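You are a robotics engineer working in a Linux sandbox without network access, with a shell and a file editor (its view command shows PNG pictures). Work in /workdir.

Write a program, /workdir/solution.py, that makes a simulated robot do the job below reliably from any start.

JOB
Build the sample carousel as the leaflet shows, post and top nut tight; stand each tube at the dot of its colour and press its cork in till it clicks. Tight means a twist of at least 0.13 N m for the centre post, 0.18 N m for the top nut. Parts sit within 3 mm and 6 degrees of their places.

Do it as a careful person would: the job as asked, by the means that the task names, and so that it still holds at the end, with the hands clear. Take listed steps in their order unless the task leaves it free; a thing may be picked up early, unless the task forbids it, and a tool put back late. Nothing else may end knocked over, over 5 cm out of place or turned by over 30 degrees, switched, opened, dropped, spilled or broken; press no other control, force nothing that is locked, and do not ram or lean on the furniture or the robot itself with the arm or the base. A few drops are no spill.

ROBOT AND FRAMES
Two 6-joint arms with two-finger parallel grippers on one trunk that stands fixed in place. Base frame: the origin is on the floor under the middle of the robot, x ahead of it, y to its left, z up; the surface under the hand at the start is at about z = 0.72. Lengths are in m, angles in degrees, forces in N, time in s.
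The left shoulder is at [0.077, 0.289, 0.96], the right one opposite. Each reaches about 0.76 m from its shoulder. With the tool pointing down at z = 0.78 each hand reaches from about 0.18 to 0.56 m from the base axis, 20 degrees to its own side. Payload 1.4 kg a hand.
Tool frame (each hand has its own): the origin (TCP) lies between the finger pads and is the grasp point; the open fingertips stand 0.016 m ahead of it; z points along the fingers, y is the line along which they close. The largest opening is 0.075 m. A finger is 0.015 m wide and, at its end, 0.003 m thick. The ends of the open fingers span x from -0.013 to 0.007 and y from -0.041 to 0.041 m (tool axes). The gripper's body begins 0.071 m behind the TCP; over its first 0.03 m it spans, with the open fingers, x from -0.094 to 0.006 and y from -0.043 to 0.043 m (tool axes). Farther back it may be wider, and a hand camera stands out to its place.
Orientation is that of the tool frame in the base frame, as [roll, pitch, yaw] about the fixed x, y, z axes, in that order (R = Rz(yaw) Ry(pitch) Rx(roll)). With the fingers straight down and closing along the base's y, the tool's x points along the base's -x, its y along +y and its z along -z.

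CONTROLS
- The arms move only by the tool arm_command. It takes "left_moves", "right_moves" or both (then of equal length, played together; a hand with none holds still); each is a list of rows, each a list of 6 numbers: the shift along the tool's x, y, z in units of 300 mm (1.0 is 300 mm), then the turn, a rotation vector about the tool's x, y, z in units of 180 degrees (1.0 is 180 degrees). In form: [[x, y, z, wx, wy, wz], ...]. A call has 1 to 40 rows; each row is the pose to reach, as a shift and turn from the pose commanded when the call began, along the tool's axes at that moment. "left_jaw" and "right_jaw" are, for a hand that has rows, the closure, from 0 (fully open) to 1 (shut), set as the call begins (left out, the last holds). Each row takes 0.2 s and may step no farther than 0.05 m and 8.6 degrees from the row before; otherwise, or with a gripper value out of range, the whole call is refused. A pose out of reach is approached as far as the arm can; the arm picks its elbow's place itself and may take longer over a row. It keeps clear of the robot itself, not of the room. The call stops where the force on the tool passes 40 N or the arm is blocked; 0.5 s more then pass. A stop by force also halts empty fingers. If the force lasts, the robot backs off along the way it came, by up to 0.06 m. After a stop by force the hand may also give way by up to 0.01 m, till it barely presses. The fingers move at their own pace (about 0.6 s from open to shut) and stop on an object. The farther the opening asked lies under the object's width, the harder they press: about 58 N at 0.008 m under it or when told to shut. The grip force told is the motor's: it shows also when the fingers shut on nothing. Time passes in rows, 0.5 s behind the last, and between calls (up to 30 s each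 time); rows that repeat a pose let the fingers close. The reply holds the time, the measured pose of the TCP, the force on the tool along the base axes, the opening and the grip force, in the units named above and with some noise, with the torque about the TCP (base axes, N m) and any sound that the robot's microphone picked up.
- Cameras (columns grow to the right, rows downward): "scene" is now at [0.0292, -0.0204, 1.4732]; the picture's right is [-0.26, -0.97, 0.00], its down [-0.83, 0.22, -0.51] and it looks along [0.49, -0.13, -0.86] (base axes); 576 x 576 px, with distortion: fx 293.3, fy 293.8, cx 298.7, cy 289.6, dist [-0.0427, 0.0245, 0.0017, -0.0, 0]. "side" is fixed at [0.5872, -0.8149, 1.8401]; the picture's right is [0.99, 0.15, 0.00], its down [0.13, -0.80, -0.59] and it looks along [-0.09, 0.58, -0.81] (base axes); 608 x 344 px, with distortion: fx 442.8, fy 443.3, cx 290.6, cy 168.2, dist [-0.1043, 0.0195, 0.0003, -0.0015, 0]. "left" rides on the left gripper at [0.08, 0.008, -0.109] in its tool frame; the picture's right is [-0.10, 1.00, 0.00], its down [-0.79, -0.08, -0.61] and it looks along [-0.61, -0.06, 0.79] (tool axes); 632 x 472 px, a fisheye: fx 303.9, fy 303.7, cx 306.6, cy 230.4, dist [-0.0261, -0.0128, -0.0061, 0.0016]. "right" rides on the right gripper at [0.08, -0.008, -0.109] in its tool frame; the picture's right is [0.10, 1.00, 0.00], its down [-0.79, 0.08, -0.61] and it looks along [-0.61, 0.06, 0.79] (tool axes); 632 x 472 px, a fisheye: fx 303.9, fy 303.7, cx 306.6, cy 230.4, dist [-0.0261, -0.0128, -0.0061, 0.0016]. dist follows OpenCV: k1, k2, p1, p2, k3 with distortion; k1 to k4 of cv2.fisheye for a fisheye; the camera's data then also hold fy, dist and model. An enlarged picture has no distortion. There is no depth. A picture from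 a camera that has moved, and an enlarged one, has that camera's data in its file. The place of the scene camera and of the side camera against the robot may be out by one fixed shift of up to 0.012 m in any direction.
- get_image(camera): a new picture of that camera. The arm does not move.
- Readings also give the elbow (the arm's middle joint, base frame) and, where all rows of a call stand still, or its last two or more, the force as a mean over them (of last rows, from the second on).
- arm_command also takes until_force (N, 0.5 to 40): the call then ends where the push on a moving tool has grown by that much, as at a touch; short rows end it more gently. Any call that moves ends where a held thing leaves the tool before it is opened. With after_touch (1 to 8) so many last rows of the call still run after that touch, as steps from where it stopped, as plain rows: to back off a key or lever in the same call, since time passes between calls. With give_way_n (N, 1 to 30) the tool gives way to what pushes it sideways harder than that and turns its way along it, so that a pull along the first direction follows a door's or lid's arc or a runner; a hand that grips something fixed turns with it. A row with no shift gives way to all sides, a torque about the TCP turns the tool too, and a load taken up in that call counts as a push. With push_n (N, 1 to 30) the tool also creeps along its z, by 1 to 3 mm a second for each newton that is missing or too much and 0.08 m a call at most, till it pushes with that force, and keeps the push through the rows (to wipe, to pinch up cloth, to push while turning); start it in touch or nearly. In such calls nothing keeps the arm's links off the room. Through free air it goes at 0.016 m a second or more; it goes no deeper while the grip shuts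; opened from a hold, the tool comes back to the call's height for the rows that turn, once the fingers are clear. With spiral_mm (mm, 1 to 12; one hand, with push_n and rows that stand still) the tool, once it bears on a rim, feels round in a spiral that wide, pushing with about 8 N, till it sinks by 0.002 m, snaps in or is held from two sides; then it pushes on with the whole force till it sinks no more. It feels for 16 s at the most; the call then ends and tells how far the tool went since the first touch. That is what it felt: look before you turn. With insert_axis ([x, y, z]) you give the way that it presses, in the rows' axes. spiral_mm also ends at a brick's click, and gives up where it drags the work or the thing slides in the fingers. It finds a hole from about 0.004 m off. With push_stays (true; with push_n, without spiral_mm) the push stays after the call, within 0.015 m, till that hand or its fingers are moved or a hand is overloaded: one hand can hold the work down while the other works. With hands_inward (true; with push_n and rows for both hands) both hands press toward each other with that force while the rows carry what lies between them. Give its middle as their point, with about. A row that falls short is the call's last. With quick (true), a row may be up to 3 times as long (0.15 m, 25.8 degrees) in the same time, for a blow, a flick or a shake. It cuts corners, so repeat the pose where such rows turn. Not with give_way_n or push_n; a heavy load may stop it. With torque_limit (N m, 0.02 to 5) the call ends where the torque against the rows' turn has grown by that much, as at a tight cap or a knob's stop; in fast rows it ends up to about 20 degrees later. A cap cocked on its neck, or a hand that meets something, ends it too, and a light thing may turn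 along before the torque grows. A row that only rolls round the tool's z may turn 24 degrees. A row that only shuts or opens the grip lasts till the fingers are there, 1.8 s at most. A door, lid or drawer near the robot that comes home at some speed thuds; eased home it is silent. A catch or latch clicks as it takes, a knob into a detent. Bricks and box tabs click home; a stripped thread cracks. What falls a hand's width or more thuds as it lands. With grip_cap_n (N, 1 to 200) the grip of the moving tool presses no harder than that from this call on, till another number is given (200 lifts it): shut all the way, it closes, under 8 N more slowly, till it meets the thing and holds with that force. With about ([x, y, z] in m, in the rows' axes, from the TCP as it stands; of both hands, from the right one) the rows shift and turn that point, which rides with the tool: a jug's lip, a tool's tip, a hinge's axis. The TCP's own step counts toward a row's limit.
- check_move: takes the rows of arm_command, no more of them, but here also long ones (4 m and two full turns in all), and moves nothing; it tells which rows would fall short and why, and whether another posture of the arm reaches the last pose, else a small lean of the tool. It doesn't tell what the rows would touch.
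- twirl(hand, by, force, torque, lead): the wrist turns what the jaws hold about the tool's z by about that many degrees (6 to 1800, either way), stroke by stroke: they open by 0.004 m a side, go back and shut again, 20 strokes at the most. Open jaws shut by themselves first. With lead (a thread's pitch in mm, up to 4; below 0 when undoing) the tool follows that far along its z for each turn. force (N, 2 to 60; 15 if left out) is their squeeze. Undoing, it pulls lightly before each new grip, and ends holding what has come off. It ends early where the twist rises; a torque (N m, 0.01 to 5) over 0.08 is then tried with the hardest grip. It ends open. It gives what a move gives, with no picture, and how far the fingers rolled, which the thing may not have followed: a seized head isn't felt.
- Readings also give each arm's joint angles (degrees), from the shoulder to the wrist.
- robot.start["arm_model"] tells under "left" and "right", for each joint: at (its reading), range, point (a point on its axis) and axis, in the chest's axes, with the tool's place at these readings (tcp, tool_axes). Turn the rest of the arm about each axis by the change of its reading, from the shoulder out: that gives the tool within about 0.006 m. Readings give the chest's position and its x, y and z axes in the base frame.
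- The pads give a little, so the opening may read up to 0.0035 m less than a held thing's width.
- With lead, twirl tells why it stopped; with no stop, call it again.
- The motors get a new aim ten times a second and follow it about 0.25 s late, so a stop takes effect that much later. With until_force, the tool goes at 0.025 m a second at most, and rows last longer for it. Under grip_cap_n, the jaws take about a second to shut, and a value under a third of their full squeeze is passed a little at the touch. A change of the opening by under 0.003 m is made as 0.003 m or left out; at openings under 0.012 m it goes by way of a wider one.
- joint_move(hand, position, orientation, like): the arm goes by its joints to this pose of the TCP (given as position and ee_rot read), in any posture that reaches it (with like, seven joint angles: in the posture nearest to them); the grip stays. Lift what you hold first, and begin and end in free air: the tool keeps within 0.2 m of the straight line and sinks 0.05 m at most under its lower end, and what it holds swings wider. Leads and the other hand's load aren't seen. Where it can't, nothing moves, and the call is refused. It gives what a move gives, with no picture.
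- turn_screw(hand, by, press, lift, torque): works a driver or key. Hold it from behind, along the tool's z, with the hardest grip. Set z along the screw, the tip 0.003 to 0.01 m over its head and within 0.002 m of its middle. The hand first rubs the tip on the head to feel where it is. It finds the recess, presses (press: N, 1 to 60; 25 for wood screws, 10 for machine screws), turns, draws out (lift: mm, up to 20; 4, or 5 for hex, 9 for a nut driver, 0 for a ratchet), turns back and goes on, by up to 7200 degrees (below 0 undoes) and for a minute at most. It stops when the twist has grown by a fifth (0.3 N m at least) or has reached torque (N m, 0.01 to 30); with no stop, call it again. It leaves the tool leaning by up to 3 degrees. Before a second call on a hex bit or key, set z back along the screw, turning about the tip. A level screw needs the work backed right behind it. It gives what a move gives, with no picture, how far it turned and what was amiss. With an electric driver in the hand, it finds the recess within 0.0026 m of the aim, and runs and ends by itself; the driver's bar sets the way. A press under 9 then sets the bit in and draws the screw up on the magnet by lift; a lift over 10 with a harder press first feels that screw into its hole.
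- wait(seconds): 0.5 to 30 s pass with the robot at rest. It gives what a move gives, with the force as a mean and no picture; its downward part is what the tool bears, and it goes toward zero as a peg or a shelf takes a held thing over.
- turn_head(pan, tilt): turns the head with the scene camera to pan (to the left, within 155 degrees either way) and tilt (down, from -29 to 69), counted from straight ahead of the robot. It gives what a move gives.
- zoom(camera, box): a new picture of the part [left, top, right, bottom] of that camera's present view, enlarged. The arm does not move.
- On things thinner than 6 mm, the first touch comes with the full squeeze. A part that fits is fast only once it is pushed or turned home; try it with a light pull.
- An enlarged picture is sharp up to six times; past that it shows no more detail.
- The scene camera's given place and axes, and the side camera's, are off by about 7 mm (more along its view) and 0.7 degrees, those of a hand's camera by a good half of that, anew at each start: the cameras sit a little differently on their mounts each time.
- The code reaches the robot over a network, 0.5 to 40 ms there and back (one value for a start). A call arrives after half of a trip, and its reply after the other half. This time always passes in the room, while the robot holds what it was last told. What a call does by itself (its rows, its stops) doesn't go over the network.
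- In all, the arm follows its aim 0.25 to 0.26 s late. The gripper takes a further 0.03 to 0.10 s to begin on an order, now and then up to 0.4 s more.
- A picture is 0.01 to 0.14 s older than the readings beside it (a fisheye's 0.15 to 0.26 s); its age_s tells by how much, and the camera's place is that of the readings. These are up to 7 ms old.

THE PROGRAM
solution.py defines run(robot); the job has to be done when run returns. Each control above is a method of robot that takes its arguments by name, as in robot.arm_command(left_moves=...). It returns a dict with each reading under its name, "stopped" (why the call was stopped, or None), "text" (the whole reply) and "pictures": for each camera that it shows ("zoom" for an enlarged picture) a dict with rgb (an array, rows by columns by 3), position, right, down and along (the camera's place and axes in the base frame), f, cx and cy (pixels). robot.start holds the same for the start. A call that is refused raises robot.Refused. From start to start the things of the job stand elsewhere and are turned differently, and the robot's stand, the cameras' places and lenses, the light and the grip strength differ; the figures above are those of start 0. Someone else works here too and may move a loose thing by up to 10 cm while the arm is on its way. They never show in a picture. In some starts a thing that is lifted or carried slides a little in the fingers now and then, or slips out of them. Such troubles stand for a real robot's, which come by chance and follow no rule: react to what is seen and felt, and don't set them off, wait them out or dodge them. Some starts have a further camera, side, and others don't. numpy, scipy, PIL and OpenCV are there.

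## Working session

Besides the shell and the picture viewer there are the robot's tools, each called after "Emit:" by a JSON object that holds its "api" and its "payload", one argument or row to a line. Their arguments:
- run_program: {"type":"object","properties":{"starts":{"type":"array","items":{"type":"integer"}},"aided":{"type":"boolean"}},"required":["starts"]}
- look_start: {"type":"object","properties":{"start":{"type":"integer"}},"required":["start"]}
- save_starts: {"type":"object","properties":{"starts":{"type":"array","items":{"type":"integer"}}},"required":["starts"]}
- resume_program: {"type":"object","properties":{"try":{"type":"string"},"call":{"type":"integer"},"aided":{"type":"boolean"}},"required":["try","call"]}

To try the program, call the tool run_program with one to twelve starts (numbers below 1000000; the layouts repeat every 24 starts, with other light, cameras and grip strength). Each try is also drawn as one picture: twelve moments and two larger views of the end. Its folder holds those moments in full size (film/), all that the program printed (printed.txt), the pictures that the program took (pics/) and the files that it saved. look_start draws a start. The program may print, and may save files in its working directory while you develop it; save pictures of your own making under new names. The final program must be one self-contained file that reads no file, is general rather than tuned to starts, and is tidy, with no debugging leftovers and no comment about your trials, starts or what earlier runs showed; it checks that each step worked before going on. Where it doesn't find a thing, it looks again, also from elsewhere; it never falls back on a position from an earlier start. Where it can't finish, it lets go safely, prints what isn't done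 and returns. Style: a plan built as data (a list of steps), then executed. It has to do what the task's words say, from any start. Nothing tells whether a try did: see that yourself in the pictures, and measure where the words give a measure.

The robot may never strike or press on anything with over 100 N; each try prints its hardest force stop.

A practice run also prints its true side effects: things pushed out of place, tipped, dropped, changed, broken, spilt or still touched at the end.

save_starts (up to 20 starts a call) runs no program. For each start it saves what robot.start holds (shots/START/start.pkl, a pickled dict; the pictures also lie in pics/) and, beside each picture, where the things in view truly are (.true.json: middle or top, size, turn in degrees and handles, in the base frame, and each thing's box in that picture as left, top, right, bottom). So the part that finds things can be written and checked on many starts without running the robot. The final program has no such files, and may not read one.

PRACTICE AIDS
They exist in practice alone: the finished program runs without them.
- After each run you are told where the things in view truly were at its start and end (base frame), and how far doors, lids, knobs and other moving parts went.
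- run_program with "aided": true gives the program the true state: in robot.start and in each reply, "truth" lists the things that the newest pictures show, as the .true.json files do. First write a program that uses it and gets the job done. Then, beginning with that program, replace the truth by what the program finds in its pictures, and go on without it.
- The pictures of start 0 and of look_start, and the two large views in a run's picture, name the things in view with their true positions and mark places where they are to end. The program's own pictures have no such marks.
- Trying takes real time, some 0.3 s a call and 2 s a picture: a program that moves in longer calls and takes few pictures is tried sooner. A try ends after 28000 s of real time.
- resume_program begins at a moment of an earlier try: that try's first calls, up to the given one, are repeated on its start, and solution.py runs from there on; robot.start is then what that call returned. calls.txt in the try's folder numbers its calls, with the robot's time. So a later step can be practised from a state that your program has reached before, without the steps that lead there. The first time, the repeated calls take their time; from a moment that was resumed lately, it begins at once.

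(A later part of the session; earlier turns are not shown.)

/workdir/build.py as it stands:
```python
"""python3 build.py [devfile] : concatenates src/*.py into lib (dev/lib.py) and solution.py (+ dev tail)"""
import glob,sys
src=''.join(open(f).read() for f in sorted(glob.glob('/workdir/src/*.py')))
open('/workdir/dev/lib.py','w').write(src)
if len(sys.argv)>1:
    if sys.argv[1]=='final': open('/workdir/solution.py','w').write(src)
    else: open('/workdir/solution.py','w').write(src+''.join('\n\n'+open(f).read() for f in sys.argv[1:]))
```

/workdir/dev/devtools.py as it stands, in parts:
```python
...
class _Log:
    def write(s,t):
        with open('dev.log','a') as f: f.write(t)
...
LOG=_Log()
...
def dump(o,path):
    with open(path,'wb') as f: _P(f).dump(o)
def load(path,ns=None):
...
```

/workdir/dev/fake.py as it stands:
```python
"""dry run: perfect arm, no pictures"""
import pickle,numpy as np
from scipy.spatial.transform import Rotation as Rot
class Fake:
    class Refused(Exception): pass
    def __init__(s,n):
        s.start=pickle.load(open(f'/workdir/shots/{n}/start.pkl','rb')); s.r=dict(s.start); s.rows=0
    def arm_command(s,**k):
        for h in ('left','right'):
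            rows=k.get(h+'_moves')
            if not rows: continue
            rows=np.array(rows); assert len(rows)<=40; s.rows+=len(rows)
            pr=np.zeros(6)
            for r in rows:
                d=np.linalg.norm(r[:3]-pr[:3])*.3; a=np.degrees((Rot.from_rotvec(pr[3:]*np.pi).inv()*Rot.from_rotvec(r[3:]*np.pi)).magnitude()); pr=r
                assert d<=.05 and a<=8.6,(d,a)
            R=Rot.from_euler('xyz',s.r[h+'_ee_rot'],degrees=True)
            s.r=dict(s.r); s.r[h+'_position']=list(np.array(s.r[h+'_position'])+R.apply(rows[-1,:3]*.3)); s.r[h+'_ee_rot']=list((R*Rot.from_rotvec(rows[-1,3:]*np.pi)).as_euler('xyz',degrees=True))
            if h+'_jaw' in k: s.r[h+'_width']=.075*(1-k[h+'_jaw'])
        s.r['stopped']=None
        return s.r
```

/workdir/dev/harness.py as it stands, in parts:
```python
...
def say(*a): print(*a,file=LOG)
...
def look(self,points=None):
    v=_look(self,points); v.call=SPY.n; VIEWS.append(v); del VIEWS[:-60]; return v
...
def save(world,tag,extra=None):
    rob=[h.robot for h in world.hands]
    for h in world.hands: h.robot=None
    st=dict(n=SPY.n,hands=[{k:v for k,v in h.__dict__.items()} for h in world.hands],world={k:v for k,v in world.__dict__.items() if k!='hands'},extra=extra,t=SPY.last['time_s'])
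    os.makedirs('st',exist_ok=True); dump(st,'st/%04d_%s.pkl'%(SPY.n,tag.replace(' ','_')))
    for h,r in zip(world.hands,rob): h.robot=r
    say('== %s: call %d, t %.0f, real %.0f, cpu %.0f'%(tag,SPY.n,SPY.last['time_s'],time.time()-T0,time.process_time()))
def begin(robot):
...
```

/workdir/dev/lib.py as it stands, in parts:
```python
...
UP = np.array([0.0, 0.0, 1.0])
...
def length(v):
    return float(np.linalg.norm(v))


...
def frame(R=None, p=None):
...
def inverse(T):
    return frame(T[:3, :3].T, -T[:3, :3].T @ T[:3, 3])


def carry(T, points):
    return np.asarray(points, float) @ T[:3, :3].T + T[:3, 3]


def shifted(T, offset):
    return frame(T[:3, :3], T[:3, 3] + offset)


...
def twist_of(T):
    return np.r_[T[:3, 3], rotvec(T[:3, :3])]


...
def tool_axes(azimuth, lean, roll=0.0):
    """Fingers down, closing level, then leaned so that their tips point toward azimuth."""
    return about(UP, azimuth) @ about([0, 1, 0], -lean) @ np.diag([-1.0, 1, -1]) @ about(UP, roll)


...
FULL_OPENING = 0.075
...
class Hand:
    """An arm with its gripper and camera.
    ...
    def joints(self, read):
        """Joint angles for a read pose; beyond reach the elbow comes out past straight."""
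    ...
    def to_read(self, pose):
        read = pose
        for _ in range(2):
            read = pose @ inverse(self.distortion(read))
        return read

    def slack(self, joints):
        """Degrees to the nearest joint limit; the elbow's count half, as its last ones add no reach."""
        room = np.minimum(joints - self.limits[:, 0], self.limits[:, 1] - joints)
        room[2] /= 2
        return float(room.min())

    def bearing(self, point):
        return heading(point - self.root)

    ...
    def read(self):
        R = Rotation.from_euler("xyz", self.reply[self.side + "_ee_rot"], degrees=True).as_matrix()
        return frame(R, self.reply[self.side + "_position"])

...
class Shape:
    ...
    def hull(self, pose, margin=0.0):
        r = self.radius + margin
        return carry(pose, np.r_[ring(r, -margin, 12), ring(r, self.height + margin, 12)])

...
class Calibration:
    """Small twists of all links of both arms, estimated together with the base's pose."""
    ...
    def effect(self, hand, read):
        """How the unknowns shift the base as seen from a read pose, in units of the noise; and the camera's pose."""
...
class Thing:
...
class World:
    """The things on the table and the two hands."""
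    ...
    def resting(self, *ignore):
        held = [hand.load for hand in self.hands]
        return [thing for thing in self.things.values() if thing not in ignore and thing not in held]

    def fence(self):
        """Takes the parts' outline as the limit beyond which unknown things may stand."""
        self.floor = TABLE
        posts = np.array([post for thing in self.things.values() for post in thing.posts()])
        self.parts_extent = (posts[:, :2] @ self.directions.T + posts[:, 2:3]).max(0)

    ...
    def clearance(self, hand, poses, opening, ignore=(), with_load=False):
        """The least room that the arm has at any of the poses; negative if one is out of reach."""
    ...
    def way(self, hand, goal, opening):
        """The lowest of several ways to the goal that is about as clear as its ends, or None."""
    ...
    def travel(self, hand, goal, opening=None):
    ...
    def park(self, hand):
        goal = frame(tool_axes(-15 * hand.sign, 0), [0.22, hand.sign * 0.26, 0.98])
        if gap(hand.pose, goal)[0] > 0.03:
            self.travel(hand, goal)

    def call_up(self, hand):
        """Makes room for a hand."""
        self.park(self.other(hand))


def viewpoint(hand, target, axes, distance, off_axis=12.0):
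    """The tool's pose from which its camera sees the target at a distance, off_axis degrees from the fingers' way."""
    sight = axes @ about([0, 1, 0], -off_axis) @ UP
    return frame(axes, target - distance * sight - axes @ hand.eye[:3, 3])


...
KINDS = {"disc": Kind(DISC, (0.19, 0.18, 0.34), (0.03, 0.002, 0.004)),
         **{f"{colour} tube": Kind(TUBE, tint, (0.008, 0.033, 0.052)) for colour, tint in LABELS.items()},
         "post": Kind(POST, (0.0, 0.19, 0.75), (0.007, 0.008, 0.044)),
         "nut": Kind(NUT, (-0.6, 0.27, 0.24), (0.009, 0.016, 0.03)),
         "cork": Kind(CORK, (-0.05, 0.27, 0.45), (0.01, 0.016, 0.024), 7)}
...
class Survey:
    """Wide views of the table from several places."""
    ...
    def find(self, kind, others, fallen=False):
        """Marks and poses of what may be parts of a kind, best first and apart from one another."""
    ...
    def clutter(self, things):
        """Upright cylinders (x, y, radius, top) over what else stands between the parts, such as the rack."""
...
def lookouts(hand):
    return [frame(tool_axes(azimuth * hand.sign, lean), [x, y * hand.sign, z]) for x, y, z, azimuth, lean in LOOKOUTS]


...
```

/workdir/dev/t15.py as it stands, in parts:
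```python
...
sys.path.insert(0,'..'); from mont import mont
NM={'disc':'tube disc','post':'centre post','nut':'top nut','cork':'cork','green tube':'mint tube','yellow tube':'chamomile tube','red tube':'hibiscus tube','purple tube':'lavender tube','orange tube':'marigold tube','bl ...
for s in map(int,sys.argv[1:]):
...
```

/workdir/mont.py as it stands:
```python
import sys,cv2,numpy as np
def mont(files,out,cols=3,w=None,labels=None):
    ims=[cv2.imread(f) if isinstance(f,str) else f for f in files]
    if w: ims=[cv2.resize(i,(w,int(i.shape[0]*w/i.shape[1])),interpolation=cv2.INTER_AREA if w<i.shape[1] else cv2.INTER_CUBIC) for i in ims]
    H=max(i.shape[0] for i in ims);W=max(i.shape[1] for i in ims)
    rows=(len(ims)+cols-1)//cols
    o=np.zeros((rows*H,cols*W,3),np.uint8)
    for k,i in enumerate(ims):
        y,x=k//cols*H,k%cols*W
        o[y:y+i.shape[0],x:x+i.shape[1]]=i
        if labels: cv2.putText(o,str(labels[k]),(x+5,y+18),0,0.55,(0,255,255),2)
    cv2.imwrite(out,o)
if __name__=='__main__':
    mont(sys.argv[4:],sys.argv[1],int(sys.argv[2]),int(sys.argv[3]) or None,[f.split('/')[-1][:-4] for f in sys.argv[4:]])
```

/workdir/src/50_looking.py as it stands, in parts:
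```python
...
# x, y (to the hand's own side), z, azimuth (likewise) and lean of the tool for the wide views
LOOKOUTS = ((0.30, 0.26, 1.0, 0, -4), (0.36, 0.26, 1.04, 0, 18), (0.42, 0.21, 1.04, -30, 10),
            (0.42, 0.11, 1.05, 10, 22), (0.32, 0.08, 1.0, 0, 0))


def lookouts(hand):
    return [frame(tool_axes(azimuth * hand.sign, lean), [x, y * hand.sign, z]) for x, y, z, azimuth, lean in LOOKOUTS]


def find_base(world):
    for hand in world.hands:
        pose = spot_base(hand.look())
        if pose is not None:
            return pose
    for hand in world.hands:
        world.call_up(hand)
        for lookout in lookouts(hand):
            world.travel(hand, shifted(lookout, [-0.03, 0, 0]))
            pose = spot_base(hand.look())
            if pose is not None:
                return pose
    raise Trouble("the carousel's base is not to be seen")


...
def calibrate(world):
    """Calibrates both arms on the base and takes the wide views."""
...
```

```bash
cd /workdir; head -n 20 runs/010_start15/dev.log | cut -c1-150; cd runs/010_start15; python3 ../../mont.py ../../v/a.png 3 520 ov/0090* ov/0102* ov/0111* ov/0123* ov/0144* ov/0147*
```

```text
  [6] fit BASE share 0.82 at [ 0.5261 -0.085   0.7363] tilt [-2.6  4.4]
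left [ 49.  53.  42.  64. 112.  47.] pred [ 9.5  9.7 16.3  4.4  2.6 -1.8] miss 0.1
  [9] fit BASE share 0.89 at [ 0.5074 -0.0489  0.7187] tilt [-0.7 -0.4]
left [ 29.   6. 117.  18.  71. -73.] pred [ 2.1 -9.5 -1.3 -0.4  0.7  0.4] miss 0.4
  [12] fit BASE share 0.89 at [ 0.5104 -0.0493  0.7169] tilt [-0.2  0.1]
left [14. 29. 81. 46. 54. -8.] pred [-2.7 -3.6 -3.1  0.1  0.2  0.3] miss 1.0
  [15] fit BASE share 0.84 at [ 0.5068 -0.0541  0.7214] tilt [-0. -0.]
left [ 50.   5. 116.  18. 109.  75.] pred [-1.2  0.3  1.4 -0.   0.   0.2] miss 1.3
  [18] fit BASE share 0.86 at [ 0.5073 -0.0513  0.7208] tilt [0.  0.1]
left [ 46.  48.  35.  79. 105.  96.] pred [-3.1 -1.8  0.8  0.1 -0.   0.2] miss 2.4
  [21] fit BASE share 0.89 at [ 0.5089 -0.0501  0.721 ] tilt [0.1 0.1]
left [ 58.  11. 110.  21. 114. -17.] pred [-1.7 -2.4  1.   0.1 -0.1  0.2] miss 3.1
  [24] fit BASE share 0.86 at [ 0.5085 -0.054   0.719 ] tilt [0.1 0.2]
left [ 36.  32.  63.  62.  82. -71.] pred [ 0.3  0.3 -1.   0.2 -0.1 -0.1] miss 3.0
  [28] fit BASE share 0.85 at [ 0.5017 -0.0518  0.7145] tilt [ 0.8 -0.2]
left [ 8.  7. 91. 81. 89.  8.] pred [ 6.6 -1.7 -5.5 -0.2 -0.8 -0.2] miss 7.4
  [32] fit BASE share 0.90 at [ 0.5064 -0.0519  0.7177] tilt [ 0.3 -0.4]
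left [ 7.  1. 88. 68. 91.  8.] pred [-1.5 -1.9 -2.3 -0.4 -0.3  0. ] miss 7.2
  [36] fit BASE share 0.91 at [ 0.5056 -0.0529  0.719 ] tilt [ 0.2 -0.1]
left [ 14.  25.  57.  83.  87. -15.] pred [ 0.8  2.6 -1.  -0.1 -0.2 -0.2] miss 6.9
```

View /workdir/v/a.png

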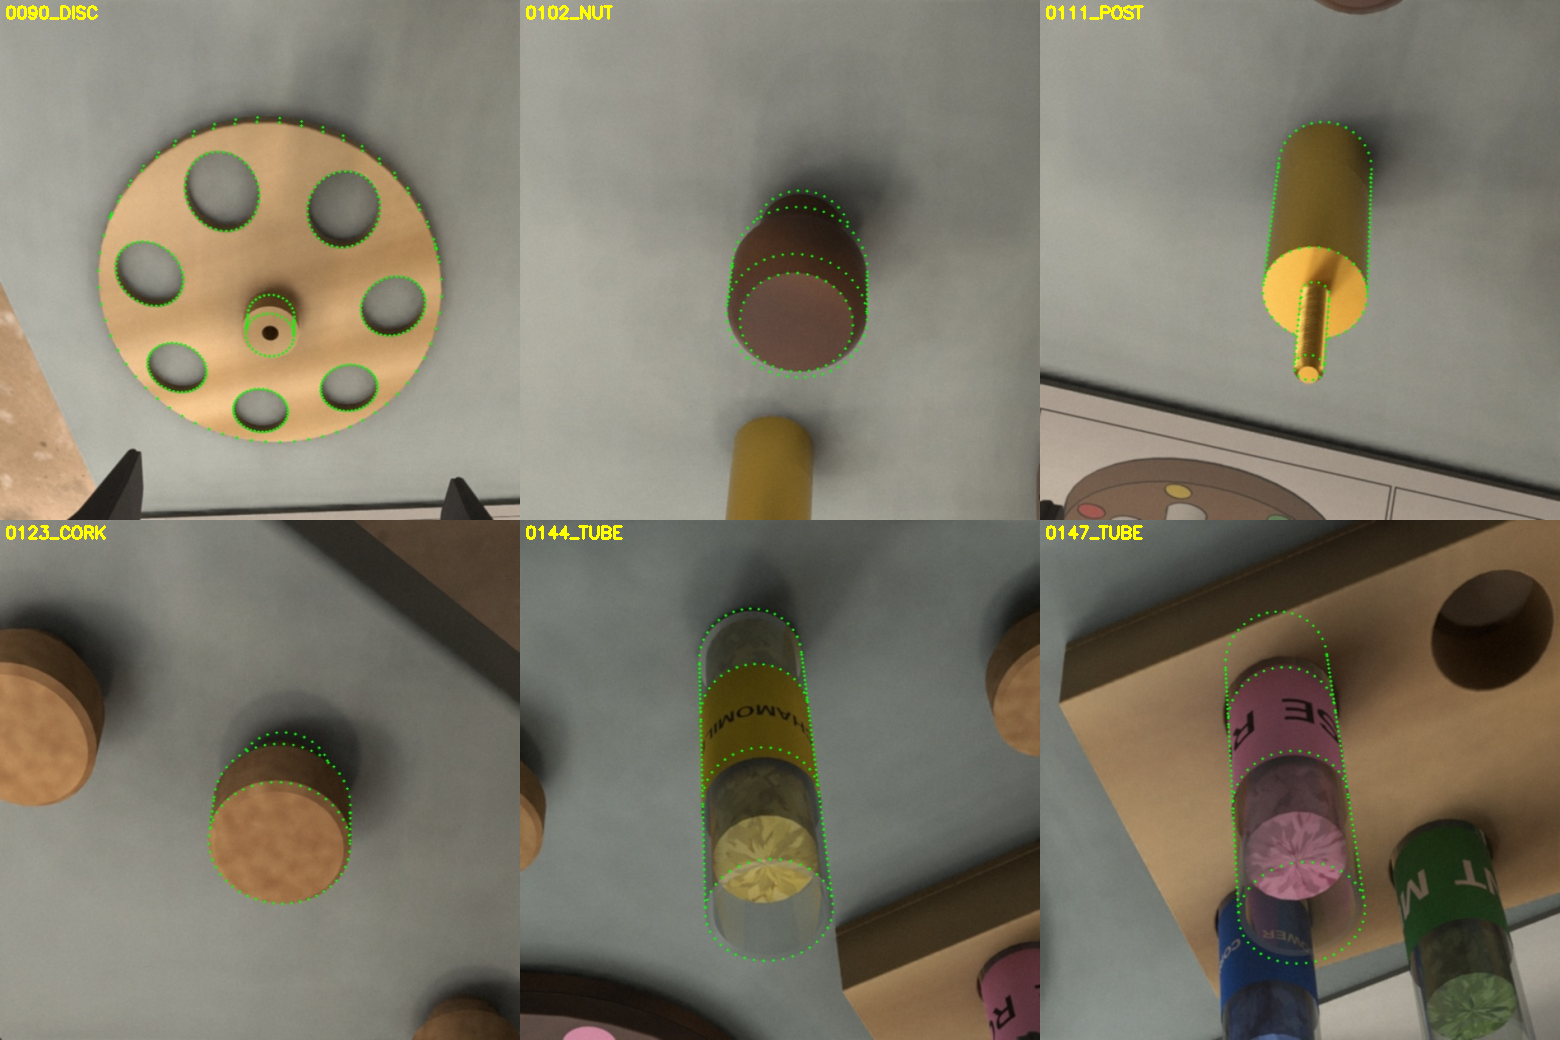

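```bash
cd /workdir; python3 build.py; cat > dev/t18.py <<'E'
from devtools import *; from lib import *; from fake import Fake
for s in (10,13,18,15,0):
    R=Fake(s); H=[Hand(R,k) for k in ('left','right')]; W=World(H)
    print(s,H[0].root,H[1].root, R.start['chest position'])
    if s==10: print(H[0].limits.T)
    for h in H:
        W.call_up(h)
        print(h.side,[ (round(h.slack(h.joints(p))),round(W.clearance(h,[p],.075)*1e3)) for p in lookouts(h)])
E
cd dev; python3 t18.py; cat ../runs/010_start13/calls.txt | tail -n 8 | cut -c1-250; head -n 14 ../runs/010_start10/dev.log | cut -c1-120
```

```text
10 [0.06   0.3001 0.919 ] [ 0.06   -0.2999  0.919 ] [-0.0, 0.0001, 0.9599]
[[-148.      -88.       13.7608  -88.        2.     -118.    ]
 [ 173.      118.      175.       88.      178.      118.    ]]
26 38.5 s arm_command
27 39.5 s wait
28 39.6 s get_image
29 39.6 s zoom
30 41.0 s arm_command
31 42.1 s wait
32 42.1 s get_image
33 42.2 s zoom
  [6] fit BASE share 0.87 at [ 0.5358 -0.0343  0.7202] tilt [ 1.  -3.6]
left [ 53.  46.  57.  58. 114.   2.] pred [-21.1  -6.5   0.2  -3.6  -1.   -0.2] miss 0.1
  [9] fit BASE share 0.88 at [ 0.5391 -0.0608  0.7173] tilt [0.7 0. ]
left [ 26.  11. 113.  23.  72. -76.] pred [ 4.4  3.9 -2.7  0.  -0.7  0.2] miss 0.5
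  [12] fit BASE share 0.85 at [ 0.5437 -0.0585  0.7196] tilt [-0. -0.]
left [ 47.  12. 110.  26. 110.  73.] pred [-0.8 -2.7 -0.4 -0.   0.   0. ] miss 0.5
  [16] fit BASE share 0.85 at [ 0.542  -0.0569  0.7195] tilt [0.1 0.2]
left [20. 50. 40. 76. 66. -3.] pred [ 0.1 -2.1 -0.5  0.2 -0.1  0.1] miss 1.3
  [19] fit BASE share 0.87 at [ 0.5394 -0.0576  0.7194] tilt [-0.1  0. ]
left [ 35.  43.  46.  75.  84. -72.] pred [ 0.5 -0.7 -0.6  0.   0.1  0. ] miss 1.4
  [22] fit BASE share 0.86 at [ 0.5374 -0.0593  0.7198] tilt [0.1 0.1]
left [13. 38. 70. 55. 55. -8.] pred [ 2.2  2.1 -0.2  0.1 -0.1 -0.2] miss 2.6
  [25] fit BASE share 0.89 at [ 0.5402 -0.0571  0.7192] tilt [-0. -0.]
left [ 45.  38.  71.  53. 113.  94.] pred [ 0.6 -1.2 -0.8 -0.   0.   0. ] miss 2.8Traceback (most recent call last):
  File "/workdir/dev/t18.py", line 7, in <module>
    W.call_up(h)
    ~~~~~~~~~^^^
  File "/workdir/dev/lib.py", line 909, in call_up
    self.park(self.other(hand))
    ~~~~~~~~~^^^^^^^^^^^^^^^^^^
  File "/workdir/dev/lib.py", line 905, in park
    self.travel(hand, goal)
    ~~~~~~~~~~~^^^^^^^^^^^^
  File "/workdir/dev/lib.py", line 896, in travel
    hand.come_to_rest()
    ~~~~~~~~~~~~~~~~~^^
  File "/workdir/dev/lib.py", line 386, in come_to_rest
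    self.pause()
    ~~~~~~~~~~^^
  File "/workdir/dev/lib.py", line 378, in pause
    self.reply = self.robot.wait(seconds=seconds)
                 ^^^^^^^^^^^^^^^
AttributeError: 'Fake' object has no attribute 'wait'
```

```bash
cd /workdir/dev; cat >> fake.py <<'E'
    def wait(s,**k): return s.r
E
python3 t18.py
```

```text
10 [0.06   0.3001 0.919 ] [ 0.06   -0.2999  0.919 ] [-0.0, 0.0001, 0.9599]
[[-148.      -88.       13.7608  -88.        2.     -118.    ]
 [ 173.      118.      175.       88.      178.      118.    ]]
left [(4, 32), (16, 32), (1, -1000), (7, 158), (3, -1000)]
right [(4, 32), (16, 32), (1, -1000), (7, 158), (3, -1000)]
13 [0.06   0.3    0.9193] [ 0.06   -0.3     0.9193] [-0.0, 0.0, 0.9602]
left [(5, 32), (16, 32), (1, -1000), (7, 158), (3, 108)]
right [(5, 32), (16, 32), (1, -1000), (7, 158), (3, 108)]
18 [0.0599 0.3    0.9193] [ 0.0599 -0.3     0.9193] [-0.0001, 0.0, 0.9602]
left [(5, 32), (16, 32), (1, -1000), (7, 158), (3, 108)]
right [(5, 32), (16, 32), (1, -1000), (7, 158), (3, 108)]
15 [0.0601 0.2999 0.919 ] [ 0.0601 -0.3001  0.919 ] [0.0001, -0.0001, 0.9599]
left [(4, 32), (16, 32), (1, -1000), (7, 158), (3, -1000)]
right [(4, 32), (16, 32), (1, -1000), (7, 158), (3, -1000)]
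0 [0.0599 0.3    0.919 ] [ 0.0599 -0.3     0.919 ] [-0.0001, -0.0, 0.9599]
left [(4, 32), (16, 32), (1, -1000), (7, 158), (3, -1000)]
right [(4, 32), (16, 32), (1, -1000), (7, 158), (3, -1000)]
```

```bash
cd /workdir; python3 - <<'E'
import re
p='src/50_looking.py'; s=open(p).read()
s=s.replace('''LOOKOUTS = ((0.30, 0.26, 1.0, 0, -4), (0.36, 0.26, 1.04, 0, 18), (0.42, 0.21, 1.04, -30, 10),
            (0.42, 0.11, 1.05, 10, 22), (0.32, 0.08, 1.0, 0, 0))


def lookouts(hand):
    return [frame(tool_axes(azimuth * hand.sign, lean), [x, y * hand.sign, z]) for x, y, z, azimuth, lean in LOOKOUTS]
''','''LOOKOUTS = ((0.27, 0.26, 1.0, 0, 6), (0.36, 0.26, 1.04, 0, 18), (0.42, 0.21, 1.04, -30, 12),
            (0.42, 0.11, 1.05, 10, 22), (0.31, 0.08, 1.0, 0, 6))


def lookouts(world, hand):
    """Takes the hand to each of the lookouts that it can reach."""
    world.call_up(hand)
    for x, y, z, azimuth, lean in LOOKOUTS:
        for more in (0, 4, 8, 12):
            pose = frame(tool_axes(azimuth * hand.sign, lean + more), [x, y * hand.sign, z])
            if hand.slack(hand.joints(hand.to_read(pose))) > 5 and world.way(hand, pose, FULL_OPENING):
                world.travel(hand, pose, FULL_OPENING)
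                yield
                break
''')
s=s.replace('''        world.call_up(hand)
        for lookout in lookouts(hand):
            world.travel(hand, shifted(lookout, [-0.03, 0, 0]))
''','''        for _ in lookouts(world, hand):
''')
s=s.replace('''        for lookout in lookouts(hand):
            world.travel(hand, lookout)
''','''        for _ in lookouts(world, hand):
''')
open(p,'w').write(s)
E
cat > dev/collect.py <<'E'
def side_view(W,t,lean):
    target = carry(t.pose, UP * t.shape.height / 2)
    for hand in sorted(W.hands, key=lambda hand: length(hand.root - target)):
        W.call_up(hand)
        for l,distance,turn in itertools.product((lean,lean-10), (0.2,0.24), (0,20,-20,40,-40,60,-60)):
            pose = viewpoint(hand, target, tool_axes(hand.bearing(target) + turn, l), distance, 20)
            if W.clearance(hand, [pose], FULL_OPENING) > 0.012 and W.way(hand, pose, FULL_OPENING):
                W.travel(hand, pose, FULL_OPENING); return hand
def run(robot):
    W,_=begin(robot); log=dict(start=dict(robot.start),views=[])
    try:
        views=calibrate(W); log['views']=[('survey',v) for v in views]; log['base']=CAL.base; log['sight']=[(a.side,b,c) for a,b,c in CAL.sightings]
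        S=Survey(views,CAL.base)
        for name,k in KINDS.items():
            F=S.find(k,W.resting()); say(name,[float(round(m,2)) for m,p in F[:k.count+1]])
            for i,(m,p) in enumerate(F[:k.count]):
                n=name+(f' {i+1}' if k.count>1 else ''); W.things[n]=Thing(n,k.shape,p)
        W.clutter=S.clutter(W.resting()); W.fence(); save(W,'survey')
        for n in ('nut','post','cork 1','disc','yellow tube','base'):
            t=W.things[n]
            for lean in (45,20):
                h=side_view(W,t,lean)
                if h:
                    v=h.look(t.shape.hull(t.pose,0.006)); log['views'].append((n,v))
        log['things']=W.things
        for h in W.hands: W.park(h)
    except Exception: traceback.print_exc(file=LOG); print('EXC')
    dump(log,'log.pkl')
E
python3 build.py dev/harness.py dev/collect.py
```

```text
(no output)
```

Emit:
{"api": "run_program", "payload": {
  "starts": [18,10,13,1]
}}

```text
start 18: the program ran to its end; ended at 100 s after 87 calls; force stops 0; side effects: none; picture: runs/011_start18/film.png
truly, at the start (base frame, m): carousel base middle [0.477, -0.124, 0.736], turned -135.0 degrees; tube disc middle [0.27, -0.329, 0.729], turned -121.0 degrees; mint tube middle [0.696, -0.018, 0.767], turned -119.0 degrees; chamomile tube middle [0.631, 0.055, 0.771], turned -135.0 degrees; hibiscus tube middle [0.688, 0.033, 0.771], turned -135.0 degrees; lavender tube middle [0.557, 0.117, 0.767], turned -92.0 degrees; marigold tube middle [0.77, 0.154, 0.767], turned 147.0 degrees; cornflower tube middle [0.622, -0.089, 0.767], turned -148.0 degrees; rose tube middle [0.595, 0.02, 0.771], turned -135.0 degrees; centre post middle [0.421, -0.242, 0.758], turned -140.0 degrees; top nut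 middle [0.35, -0.219, 0.737], turned -149.0 degrees; cork middle [0.505, 0.159, 0.733], turned 165.0 degrees; cork middle [0.501, 0.038, 0.733], turned 81.0 degrees; cork middle [0.429, 0.03, 0.733], turned -121.0 degrees; cork middle [0.381, 0.0, 0.733], turned 1.0 degrees; cork middle [0.299, -0.066, 0.733], turned -158.0 degrees
truly, at the end (base frame, m): carousel base middle [0.477, -0.124, 0.736], turned -135.0 degrees; tube disc middle [0.27, -0.329, 0.729], turned -121.0 degrees; mint tube middle [0.696, -0.018, 0.767], turned -119.0 degrees; chamomile tube middle [0.631, 0.055, 0.771], turned -135.0 degrees; hibiscus tube middle [0.688, 0.033, 0.771], turned -135.0 degrees; lavender tube middle [0.557, 0.117, 0.767], turned -92.0 degrees; marigold tube middle [0.77, 0.154, 0.767], turned 147.0 degrees; cornflower tube middle [0.622, -0.089, 0.767], turned -148.0 degrees; rose tube middle [0.595, 0.02, 0.771], turned -135.0 degrees; centre post middle [0.421, -0.242, 0.758], turned -140.0 degrees; top nut middle [0.35, -0.219, 0.737], turned -149.0 degrees; cork middle [0.505, 0.159, 0.733], turned 165.0 degrees; cork middle [0.501, 0.038, 0.733], turned 81.0 degrees; cork middle [0.429, 0.03, 0.733], turned -121.0 degrees; cork middle [0.381, 0.0, 0.733], turned 1.0 degrees; cork middle [0.299, -0.066, 0.733], turned -158.0 degrees
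EXC

start 10: the program ran to its end; ended at 97 s after 87 calls; force stops 0; side effects: none; picture: runs/011_start10/film.png
truly, at the start (base frame, m): carousel base middle [0.525, -0.05, 0.736], turned -90.0 degrees; tube disc middle [0.502, -0.351, 0.729], turned -89.0 degrees; mint tube middle [0.576, 0.162, 0.771], turned -97.0 degrees; chamomile tube middle [0.523, 0.193, 0.771], turned -97.0 degrees; hibiscus tube middle [0.581, 0.212, 0.771], turned -97.0 degrees; lavender tube middle [0.454, 0.221, 0.767], turned 130.0 degrees; marigold tube middle [0.587, 0.261, 0.771], turned -97.0 degrees; cornflower tube middle [0.593, 0.075, 0.767], turned 106.0 degrees; rose tube middle [0.517, 0.144, 0.771], turned -97.0 degrees; centre post middle [0.599, -0.179, 0.758], turned -83.0 degrees; top nut middle [0.503, -0.212, 0.737], turned 140.0 degrees; cork middle [0.359, 0.152, 0.733], turned -140.0 degrees; cork middle [0.44, 0.116, 0.733], turned 6.0 degrees; cork middle [0.367, 0.063, 0.733], turned 85.0 degrees; cork middle [0.356, -0.034, 0.733], turned -78.0 degrees; cork middle [0.389, -0.136, 0.733], turned -179.0 degrees
truly, at the end (base frame, m): carousel base middle [0.525, -0.05, 0.736], turned -90.0 degrees; tube disc middle [0.502, -0.351, 0.729], turned -89.0 degrees; mint tube middle [0.576, 0.162, 0.771], turned -97.0 degrees; chamomile tube middle [0.523, 0.193, 0.771], turned -97.0 degrees; hibiscus tube middle [0.581, 0.212, 0.771], turned -97.0 degrees; lavender tube middle [0.454, 0.221, 0.767], turned 130.0 degrees; marigold tube middle [0.587, 0.261, 0.771], turned -97.0 degrees; cornflower tube middle [0.593, 0.075, 0.767], turned 106.0 degrees; rose tube middle [0.517, 0.144, 0.771], turned -97.0 degrees; centre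 post middle [0.599, -0.179, 0.758], turned -83.0 degrees; top nut middle [0.503, -0.212, 0.737], turned 140.0 degrees; cork middle [0.359, 0.152, 0.733], turned -140.0 degrees; cork middle [0.44, 0.116, 0.733], turned 6.0 degrees; cork middle [0.367, 0.063, 0.733], turned 85.0 degrees; cork middle [0.356, -0.034, 0.733], turned -78.0 degrees; cork middle [0.389, -0.136, 0.733], turned -179.0 degrees
EXC

start 13: the program ran to its end; ended at 101 s after 88 calls; force stops 0; side effects: none; picture: runs/011_start13/film.png
truly, at the start (base frame, m): carousel base middle [0.525, -0.05, 0.736], turned -90.0 degrees; tube disc middle [0.534, -0.309, 0.729], turned -89.0 degrees; mint tube middle [0.563, 0.16, 0.771], turned -90.0 degrees; chamomile tube middle [0.436, 0.245, 0.767], turned 25.0 degrees; hibiscus tube middle [0.563, 0.21, 0.771], turned -90.0 degrees; lavender tube middle [0.518, 0.334, 0.767], turned 92.0 degrees; marigold tube middle [0.583, 0.301, 0.767], turned 155.0 degrees; cornflower tube middle [0.541, 0.072, 0.767], turned 61.0 degrees; rose tube middle [0.436, 0.136, 0.767], turned -49.0 degrees; centre post middle [0.512, -0.179, 0.731], turned -180.0 degrees; top nut middle [0.385, -0.123, 0.737], turned -54.0 degrees; cork middle [0.33, 0.119, 0.733], turned -33.0 degrees; cork middle [0.39, 0.076, 0.733], turned 59.0 degrees; cork middle [0.359, 0.004, 0.733], turned -46.0 degrees; cork middle [0.39, -0.067, 0.733], turned 101.0 degrees; cork middle [0.338, -0.055, 0.733], turned -160.0 degrees
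truly, at the end (base frame, m): carousel base middle [0.525, -0.05, 0.736], turned -90.0 degrees; tube disc middle [0.534, -0.309, 0.729], turned -89.0 degrees; mint tube middle [0.563, 0.16, 0.771], turned -90.0 degrees; chamomile tube middle [0.436, 0.245, 0.767], turned 25.0 degrees; hibiscus tube middle [0.563, 0.21, 0.771], turned -90.0 degrees; lavender tube middle [0.518, 0.334, 0.767], turned 92.0 degrees; marigold tube middle [0.583, 0.301, 0.767], turned 155.0 degrees; cornflower tube middle [0.541, 0.072, 0.767], turned 61.0 degrees; rose tube middle [0.436, 0.136, 0.767], turned -49.0 degrees; centre post middle [0.512, -0.179, 0.731], turned -180.0 degrees; top nut middle [0.385, -0.123, 0.737], turned -54.0 degrees; cork middle [0.33, 0.119, 0.733], turned -33.0 degrees; cork middle [0.39, 0.076, 0.733], turned 59.0 degrees; cork middle [0.359, 0.004, 0.733], turned -46.0 degrees; cork middle [0.39, -0.067, 0.733], turned 101.0 degrees; cork middle [0.338, -0.055, 0.733], turned -160.0 degrees
EXC

start 1: the program ran to its end; ended at 102 s after 87 calls; force stops 0; side effects: none; picture: runs/011_start1/film.png
truly, at the start (base frame, m): carousel base middle [0.494, 0.028, 0.736], turned -46.0 degrees; tube disc middle [0.28, -0.166, 0.729], turned -117.0 degrees; mint tube middle [0.653, 0.139, 0.771], turned -135.0 degrees; chamomile tube middle [0.585, 0.276, 0.767], turned -91.0 degrees; hibiscus tube middle [0.735, 0.159, 0.767], turned -42.0 degrees; lavender tube middle [0.645, 0.263, 0.767], turned -138.0 degrees; marigold tube middle [0.796, 0.283, 0.767], turned 121.0 degrees; cornflower tube middle [0.617, 0.104, 0.771], turned -135.0 degrees; rose tube middle [0.533, 0.22, 0.767], turned -14.0 degrees; centre post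 middle [0.385, 0.111, 0.731], turned -112.0 degrees; top nut middle [0.393, -0.077, 0.737], turned 129.0 degrees; cork middle [0.529, 0.315, 0.733], turned -37.0 degrees; cork middle [0.459, 0.233, 0.733], turned -97.0 degrees; cork middle [0.423, 0.185, 0.733], turned -139.0 degrees; cork middle [0.344, 0.164, 0.733], turned -101.0 degrees; cork middle [0.311, 0.061, 0.733], turned -125.0 degrees
truly, at the end (base frame, m): carousel base middle [0.494, 0.028, 0.736], turned -46.0 degrees; tube disc middle [0.28, -0.166, 0.729], turned -117.0 degrees; mint tube middle [0.653, 0.139, 0.771], turned -135.0 degrees; chamomile tube middle [0.585, 0.276, 0.767], turned -91.0 degrees; hibiscus tube middle [0.735, 0.159, 0.767], turned -42.0 degrees; lavender tube middle [0.645, 0.263, 0.767], turned -138.0 degrees; marigold tube middle [0.796, 0.283, 0.767], turned 121.0 degrees; cornflower tube middle [0.617, 0.104, 0.771], turned -135.0 degrees; rose tube middle [0.533, 0.22, 0.767], turned -14.0 degrees; centre post middle [0.385, 0.111, 0.731], turned -112.0 degrees; top nut middle [0.393, -0.077, 0.737], turned 129.0 degrees; cork middle [0.529, 0.315, 0.733], turned -37.0 degrees; cork middle [0.459, 0.233, 0.733], turned -97.0 degrees; cork middle [0.423, 0.185, 0.733], turned -139.0 degrees; cork middle [0.344, 0.164, 0.733], turned -101.0 degrees; cork middle [0.311, 0.061, 0.733], turned -125.0 degrees
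EXC
```

```bash
cd /workdir; tail -n 22 runs/011_start18/dev.log | cut -c1-170; for s in 18 10 13 1; do grep -o 'miss .*' runs/011_start$s/dev.log | tail -1; ls runs/011_start$s/st; done
```

```text
  [25] fit BASE share 0.87 at [ 0.4724 -0.1215  0.7202] tilt [-0.   0.1]
  [29] fit BASE share 0.90 at [ 0.4689 -0.1201  0.714 ] tilt [ 0.7 -0.3]
  [33] fit BASE share 0.91 at [ 0.4737 -0.1205  0.7171] tilt [ 0.4 -0.3]
  [37] fit BASE share 0.90 at [ 0.4726 -0.1204  0.7193] tilt [ 0.3 -0.1]
  [41] fit BASE share 0.91 at [ 0.4749 -0.1197  0.7183] tilt [ 0.1 -0.2]
  [45] fit BASE share 0.90 at [ 0.4735 -0.1214  0.7215] tilt [0.2 0.1]
  [50] fit BASE share 0.88 at [ 0.4792 -0.1231  0.7228] tilt [-0.6  0.5]
  [53] fit BASE share 0.88 at [ 0.4751 -0.12    0.7204] tilt [-0.1 -0. ]
  [56] fit BASE share 0.87 at [ 0.4741 -0.1181  0.7219] tilt [ 0.2 -0.2]
  [59] fit BASE share 0.88 at [ 0.4716 -0.1203  0.7209] tilt [ 0.3 -0.1]
  [62] fit BASE share 0.85 at [ 0.4718 -0.1226  0.719 ] tilt [0.2 0.3]
  [65] fit BASE share 0.85 at [ 0.4723 -0.1193  0.7199] tilt [ 0.1 -0.3]
  [68] fit BASE share 0.89 at [ 0.4732 -0.1222  0.7196] tilt [-0.  -0.1]
  [72] fit BASE share 0.92 at [ 0.4714 -0.1227  0.7177] tilt [0.3 0.3]
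  [76] fit BASE share 0.89 at [ 0.4724 -0.1243  0.7185] tilt [0.1 0.3]
  [80] fit BASE share 0.88 at [ 0.4712 -0.122   0.7194] tilt [-0.1 -0. ]
  [87] fit BASE share 0.95 at [ 0.4708 -0.1205  0.7212] tilt [ 0.2 -0.4]
Traceback (most recent call last):
  File "solution.py", line 1236, in run
    views=calibrate(W); log['views']=[('survey',v) for v in views]; log['base']=CAL.base; log['sight']=[(a.side,b,c) for a,b,c in CAL.sightings]
                                                                                ^^^
NameError: name 'CAL' is not definedls: cannot access 'runs/011_start18/st': No such file or directory
ls: cannot access 'runs/011_start10/st': No such file or directory
ls: cannot access 'runs/011_start13/st': No such file or directory
ls: cannot access 'runs/011_start1/st': No such file or directory
```

```bash
cd /workdir; cat >> dev/harness.py <<'E'
_add=Calibration.add
def add(self,hand,read,s):
    global CAL; CAL=self
    pred=twist_of(inverse(self.base)@self.effect(hand,read)[1]@s)*np.repeat([1e3,57.3],3)
    m=_add(self,hand,read,s); say(hand.side,hand.joints(read).round(),'pred',pred.round(1),'miss %.1f'%max(m)); return m
Calibration.add=add
E
python3 build.py dev/harness.py dev/collect.py
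```

```text
(no output)
```

Emit:
{"api": "run_program", "payload": {
  "starts": [18,13]
}}

```text
start 18: the program ran to its end; ended at 165 s after 125 calls; force stops 0; side effects: none; picture: runs/012_start18/film.png
truly, at the start (base frame, m): carousel base middle [0.477, -0.124, 0.736], turned -135.0 degrees; tube disc middle [0.27, -0.329, 0.729], turned -121.0 degrees; mint tube middle [0.696, -0.018, 0.767], turned -119.0 degrees; chamomile tube middle [0.631, 0.055, 0.771], turned -135.0 degrees; hibiscus tube middle [0.688, 0.033, 0.771], turned -135.0 degrees; lavender tube middle [0.557, 0.117, 0.767], turned -92.0 degrees; marigold tube middle [0.77, 0.154, 0.767], turned 147.0 degrees; cornflower tube middle [0.622, -0.089, 0.767], turned -148.0 degrees; rose tube middle [0.595, 0.02, 0.771], turned -135.0 degrees; centre post middle [0.421, -0.242, 0.758], turned -140.0 degrees; top nut middle [0.35, -0.219, 0.737], turned -149.0 degrees; cork middle [0.505, 0.159, 0.733], turned 165.0 degrees; cork middle [0.501, 0.038, 0.733], turned 81.0 degrees; cork middle [0.429, 0.03, 0.733], turned -121.0 degrees; cork middle [0.381, 0.0, 0.733], turned 1.0 degrees; cork middle [0.299, -0.066, 0.733], turned -158.0 degrees
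truly, at the end (base frame, m): carousel base middle [0.477, -0.124, 0.736], turned -135.0 degrees; tube disc middle [0.27, -0.329, 0.729], turned -121.0 degrees; mint tube middle [0.696, -0.018, 0.767], turned -119.0 degrees; chamomile tube middle [0.599, 0.081, 0.771], turned -131.0 degrees; hibiscus tube middle [0.658, 0.064, 0.771], turned -131.0 degrees; lavender tube middle [0.557, 0.117, 0.767], turned -92.0 degrees; marigold tube middle [0.77, 0.154, 0.767], turned 147.0 degrees; cornflower tube middle [0.622, -0.089, 0.767], turned -148.0 degrees; rose tube middle [0.566, 0.043, 0.771], turned -131.0 degrees; centre post middle [0.421, -0.242, 0.758], turned -140.0 degrees; top nut middle [0.35, -0.219, 0.737], turned -149.0 degrees; cork middle [0.505, 0.159, 0.733], turned 165.0 degrees; cork middle [0.501, 0.038, 0.733], turned 81.0 degrees; cork middle [0.429, 0.03, 0.733], turned -121.0 degrees; cork middle [0.381, 0.0, 0.733], turned 1.0 degrees; cork middle [0.299, -0.066, 0.733], turned -158.0 degrees

start 13: the program ran to its end; ended at 170 s after 130 calls; force stops 0; side effects: none; picture: runs/012_start13/film.png
truly, at the start (base frame, m): carousel base middle [0.525, -0.05, 0.736], turned -90.0 degrees; tube disc middle [0.534, -0.309, 0.729], turned -89.0 degrees; mint tube middle [0.563, 0.16, 0.771], turned -90.0 degrees; chamomile tube middle [0.436, 0.245, 0.767], turned 25.0 degrees; hibiscus tube middle [0.563, 0.21, 0.771], turned -90.0 degrees; lavender tube middle [0.518, 0.334, 0.767], turned 92.0 degrees; marigold tube middle [0.583, 0.301, 0.767], turned 155.0 degrees; cornflower tube middle [0.541, 0.072, 0.767], turned 61.0 degrees; rose tube middle [0.436, 0.136, 0.767], turned -49.0 degrees; centre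 post middle [0.512, -0.179, 0.731], turned -180.0 degrees; top nut middle [0.385, -0.123, 0.737], turned -54.0 degrees; cork middle [0.33, 0.119, 0.733], turned -33.0 degrees; cork middle [0.39, 0.076, 0.733], turned 59.0 degrees; cork middle [0.359, 0.004, 0.733], turned -46.0 degrees; cork middle [0.39, -0.067, 0.733], turned 101.0 degrees; cork middle [0.338, -0.055, 0.733], turned -160.0 degrees
truly, at the end (base frame, m): carousel base middle [0.525, -0.05, 0.736], turned -90.0 degrees; tube disc middle [0.534, -0.309, 0.729], turned -89.0 degrees; mint tube middle [0.563, 0.16, 0.771], turned -90.0 degrees; chamomile tube middle [0.436, 0.245, 0.767], turned 25.0 degrees; hibiscus tube middle [0.563, 0.21, 0.771], turned -90.0 degrees; lavender tube middle [0.518, 0.334, 0.767], turned 92.0 degrees; marigold tube middle [0.583, 0.301, 0.767], turned 155.0 degrees; cornflower tube middle [0.541, 0.072, 0.767], turned 61.0 degrees; rose tube middle [0.436, 0.136, 0.767], turned -49.0 degrees; centre post middle [0.512, -0.179, 0.731], turned -180.0 degrees; top nut middle [0.385, -0.123, 0.737], turned -54.0 degrees; cork middle [0.33, 0.119, 0.733], turned -33.0 degrees; cork middle [0.39, 0.076, 0.733], turned 59.0 degrees; cork middle [0.359, 0.004, 0.733], turned -46.0 degrees; cork middle [0.39, -0.067, 0.733], turned 101.0 degrees; cork middle [0.338, -0.055, 0.733], turned -160.0 degrees
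```

```bash
cd /workdir; ls runs/012_start18 runs/012_start18/film; cat > dev/t19.py <<'E'
from devtools import *; from lib import *
import sys; sys.path.insert(0,'/workdir'); from mont import mont
ims=[]
for s in (18,13):
    b=load(f'/workdir/runs/012_start{s}/log.pkl')
    for n,v in b['views']:
        if n!='survey':
            f=f'/workdir/v/{s}_{v.call}_{n[:4]}.png'; cv2.imwrite(f,v.rgb[::-1,::-1,::-1]); ims.append(f)
            print(s,n,v.call,v.tool[:3,3].round(3),round(math.degrees(math.acos(-v.tool[2,2]))))
mont(ims,'/workdir/v/a.png',6,300)
E
cd dev; python3 t19.py
```

```text
runs/012_start18:
calls.txt
dev.log
film
film.png
log.pkl
ov
pics
printed.txt
solution.py
st

runs/012_start18/film:
00_0s.png
01_13s.png
02_27s.png
03_40s.png
04_52s.png
05_66s.png
06_85s.png
07_96s.png
08_123s.png
09_140s.png
10_155s.png
11_165s.png
18 nut 90 [ 0.307 -0.252  0.803] 45
18 nut 93 [ 0.323 -0.216  0.816] 20
18 post 98 [0.62  0.014 0.82 ] 46
18 cork 1 103 [ 0.279 -0.114  0.8  ] 45
18 cork 1 106 [ 0.273 -0.074  0.811] 20
18 disc 111 [ 0.265 -0.314  0.814] 20
18 yellow tube 114 [ 0.363 -0.243  0.834] 45
18 yellow tube 117 [ 0.393 -0.237  0.848] 20
18 base 120 [ 0.424 -0.136  0.797] 45
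18 base 123 [ 0.453 -0.122  0.808] 20
13 nut 91 [ 0.342 -0.132  0.8  ] 45
13 nut 94 [ 0.37  -0.119  0.814] 20
13 post 97 [ 0.469 -0.147  0.791] 45
13 post 100 [ 0.498 -0.139  0.806] 20
13 cork 1 103 [ 0.299 -0.076  0.791] 45
13 cork 1 106 [ 0.323 -0.059  0.812] 20
13 disc 109 [ 0.495 -0.287  0.792] 45
13 disc 112 [ 0.522 -0.286  0.809] 20
13 yellow tube 117 [0.376 0.26  0.829] 45
13 yellow tube 120 [0.409 0.258 0.847] 20
13 base 125 [ 0.475 -0.055  0.789] 44
13 base 128 [ 0.51  -0.039  0.812] 21
```

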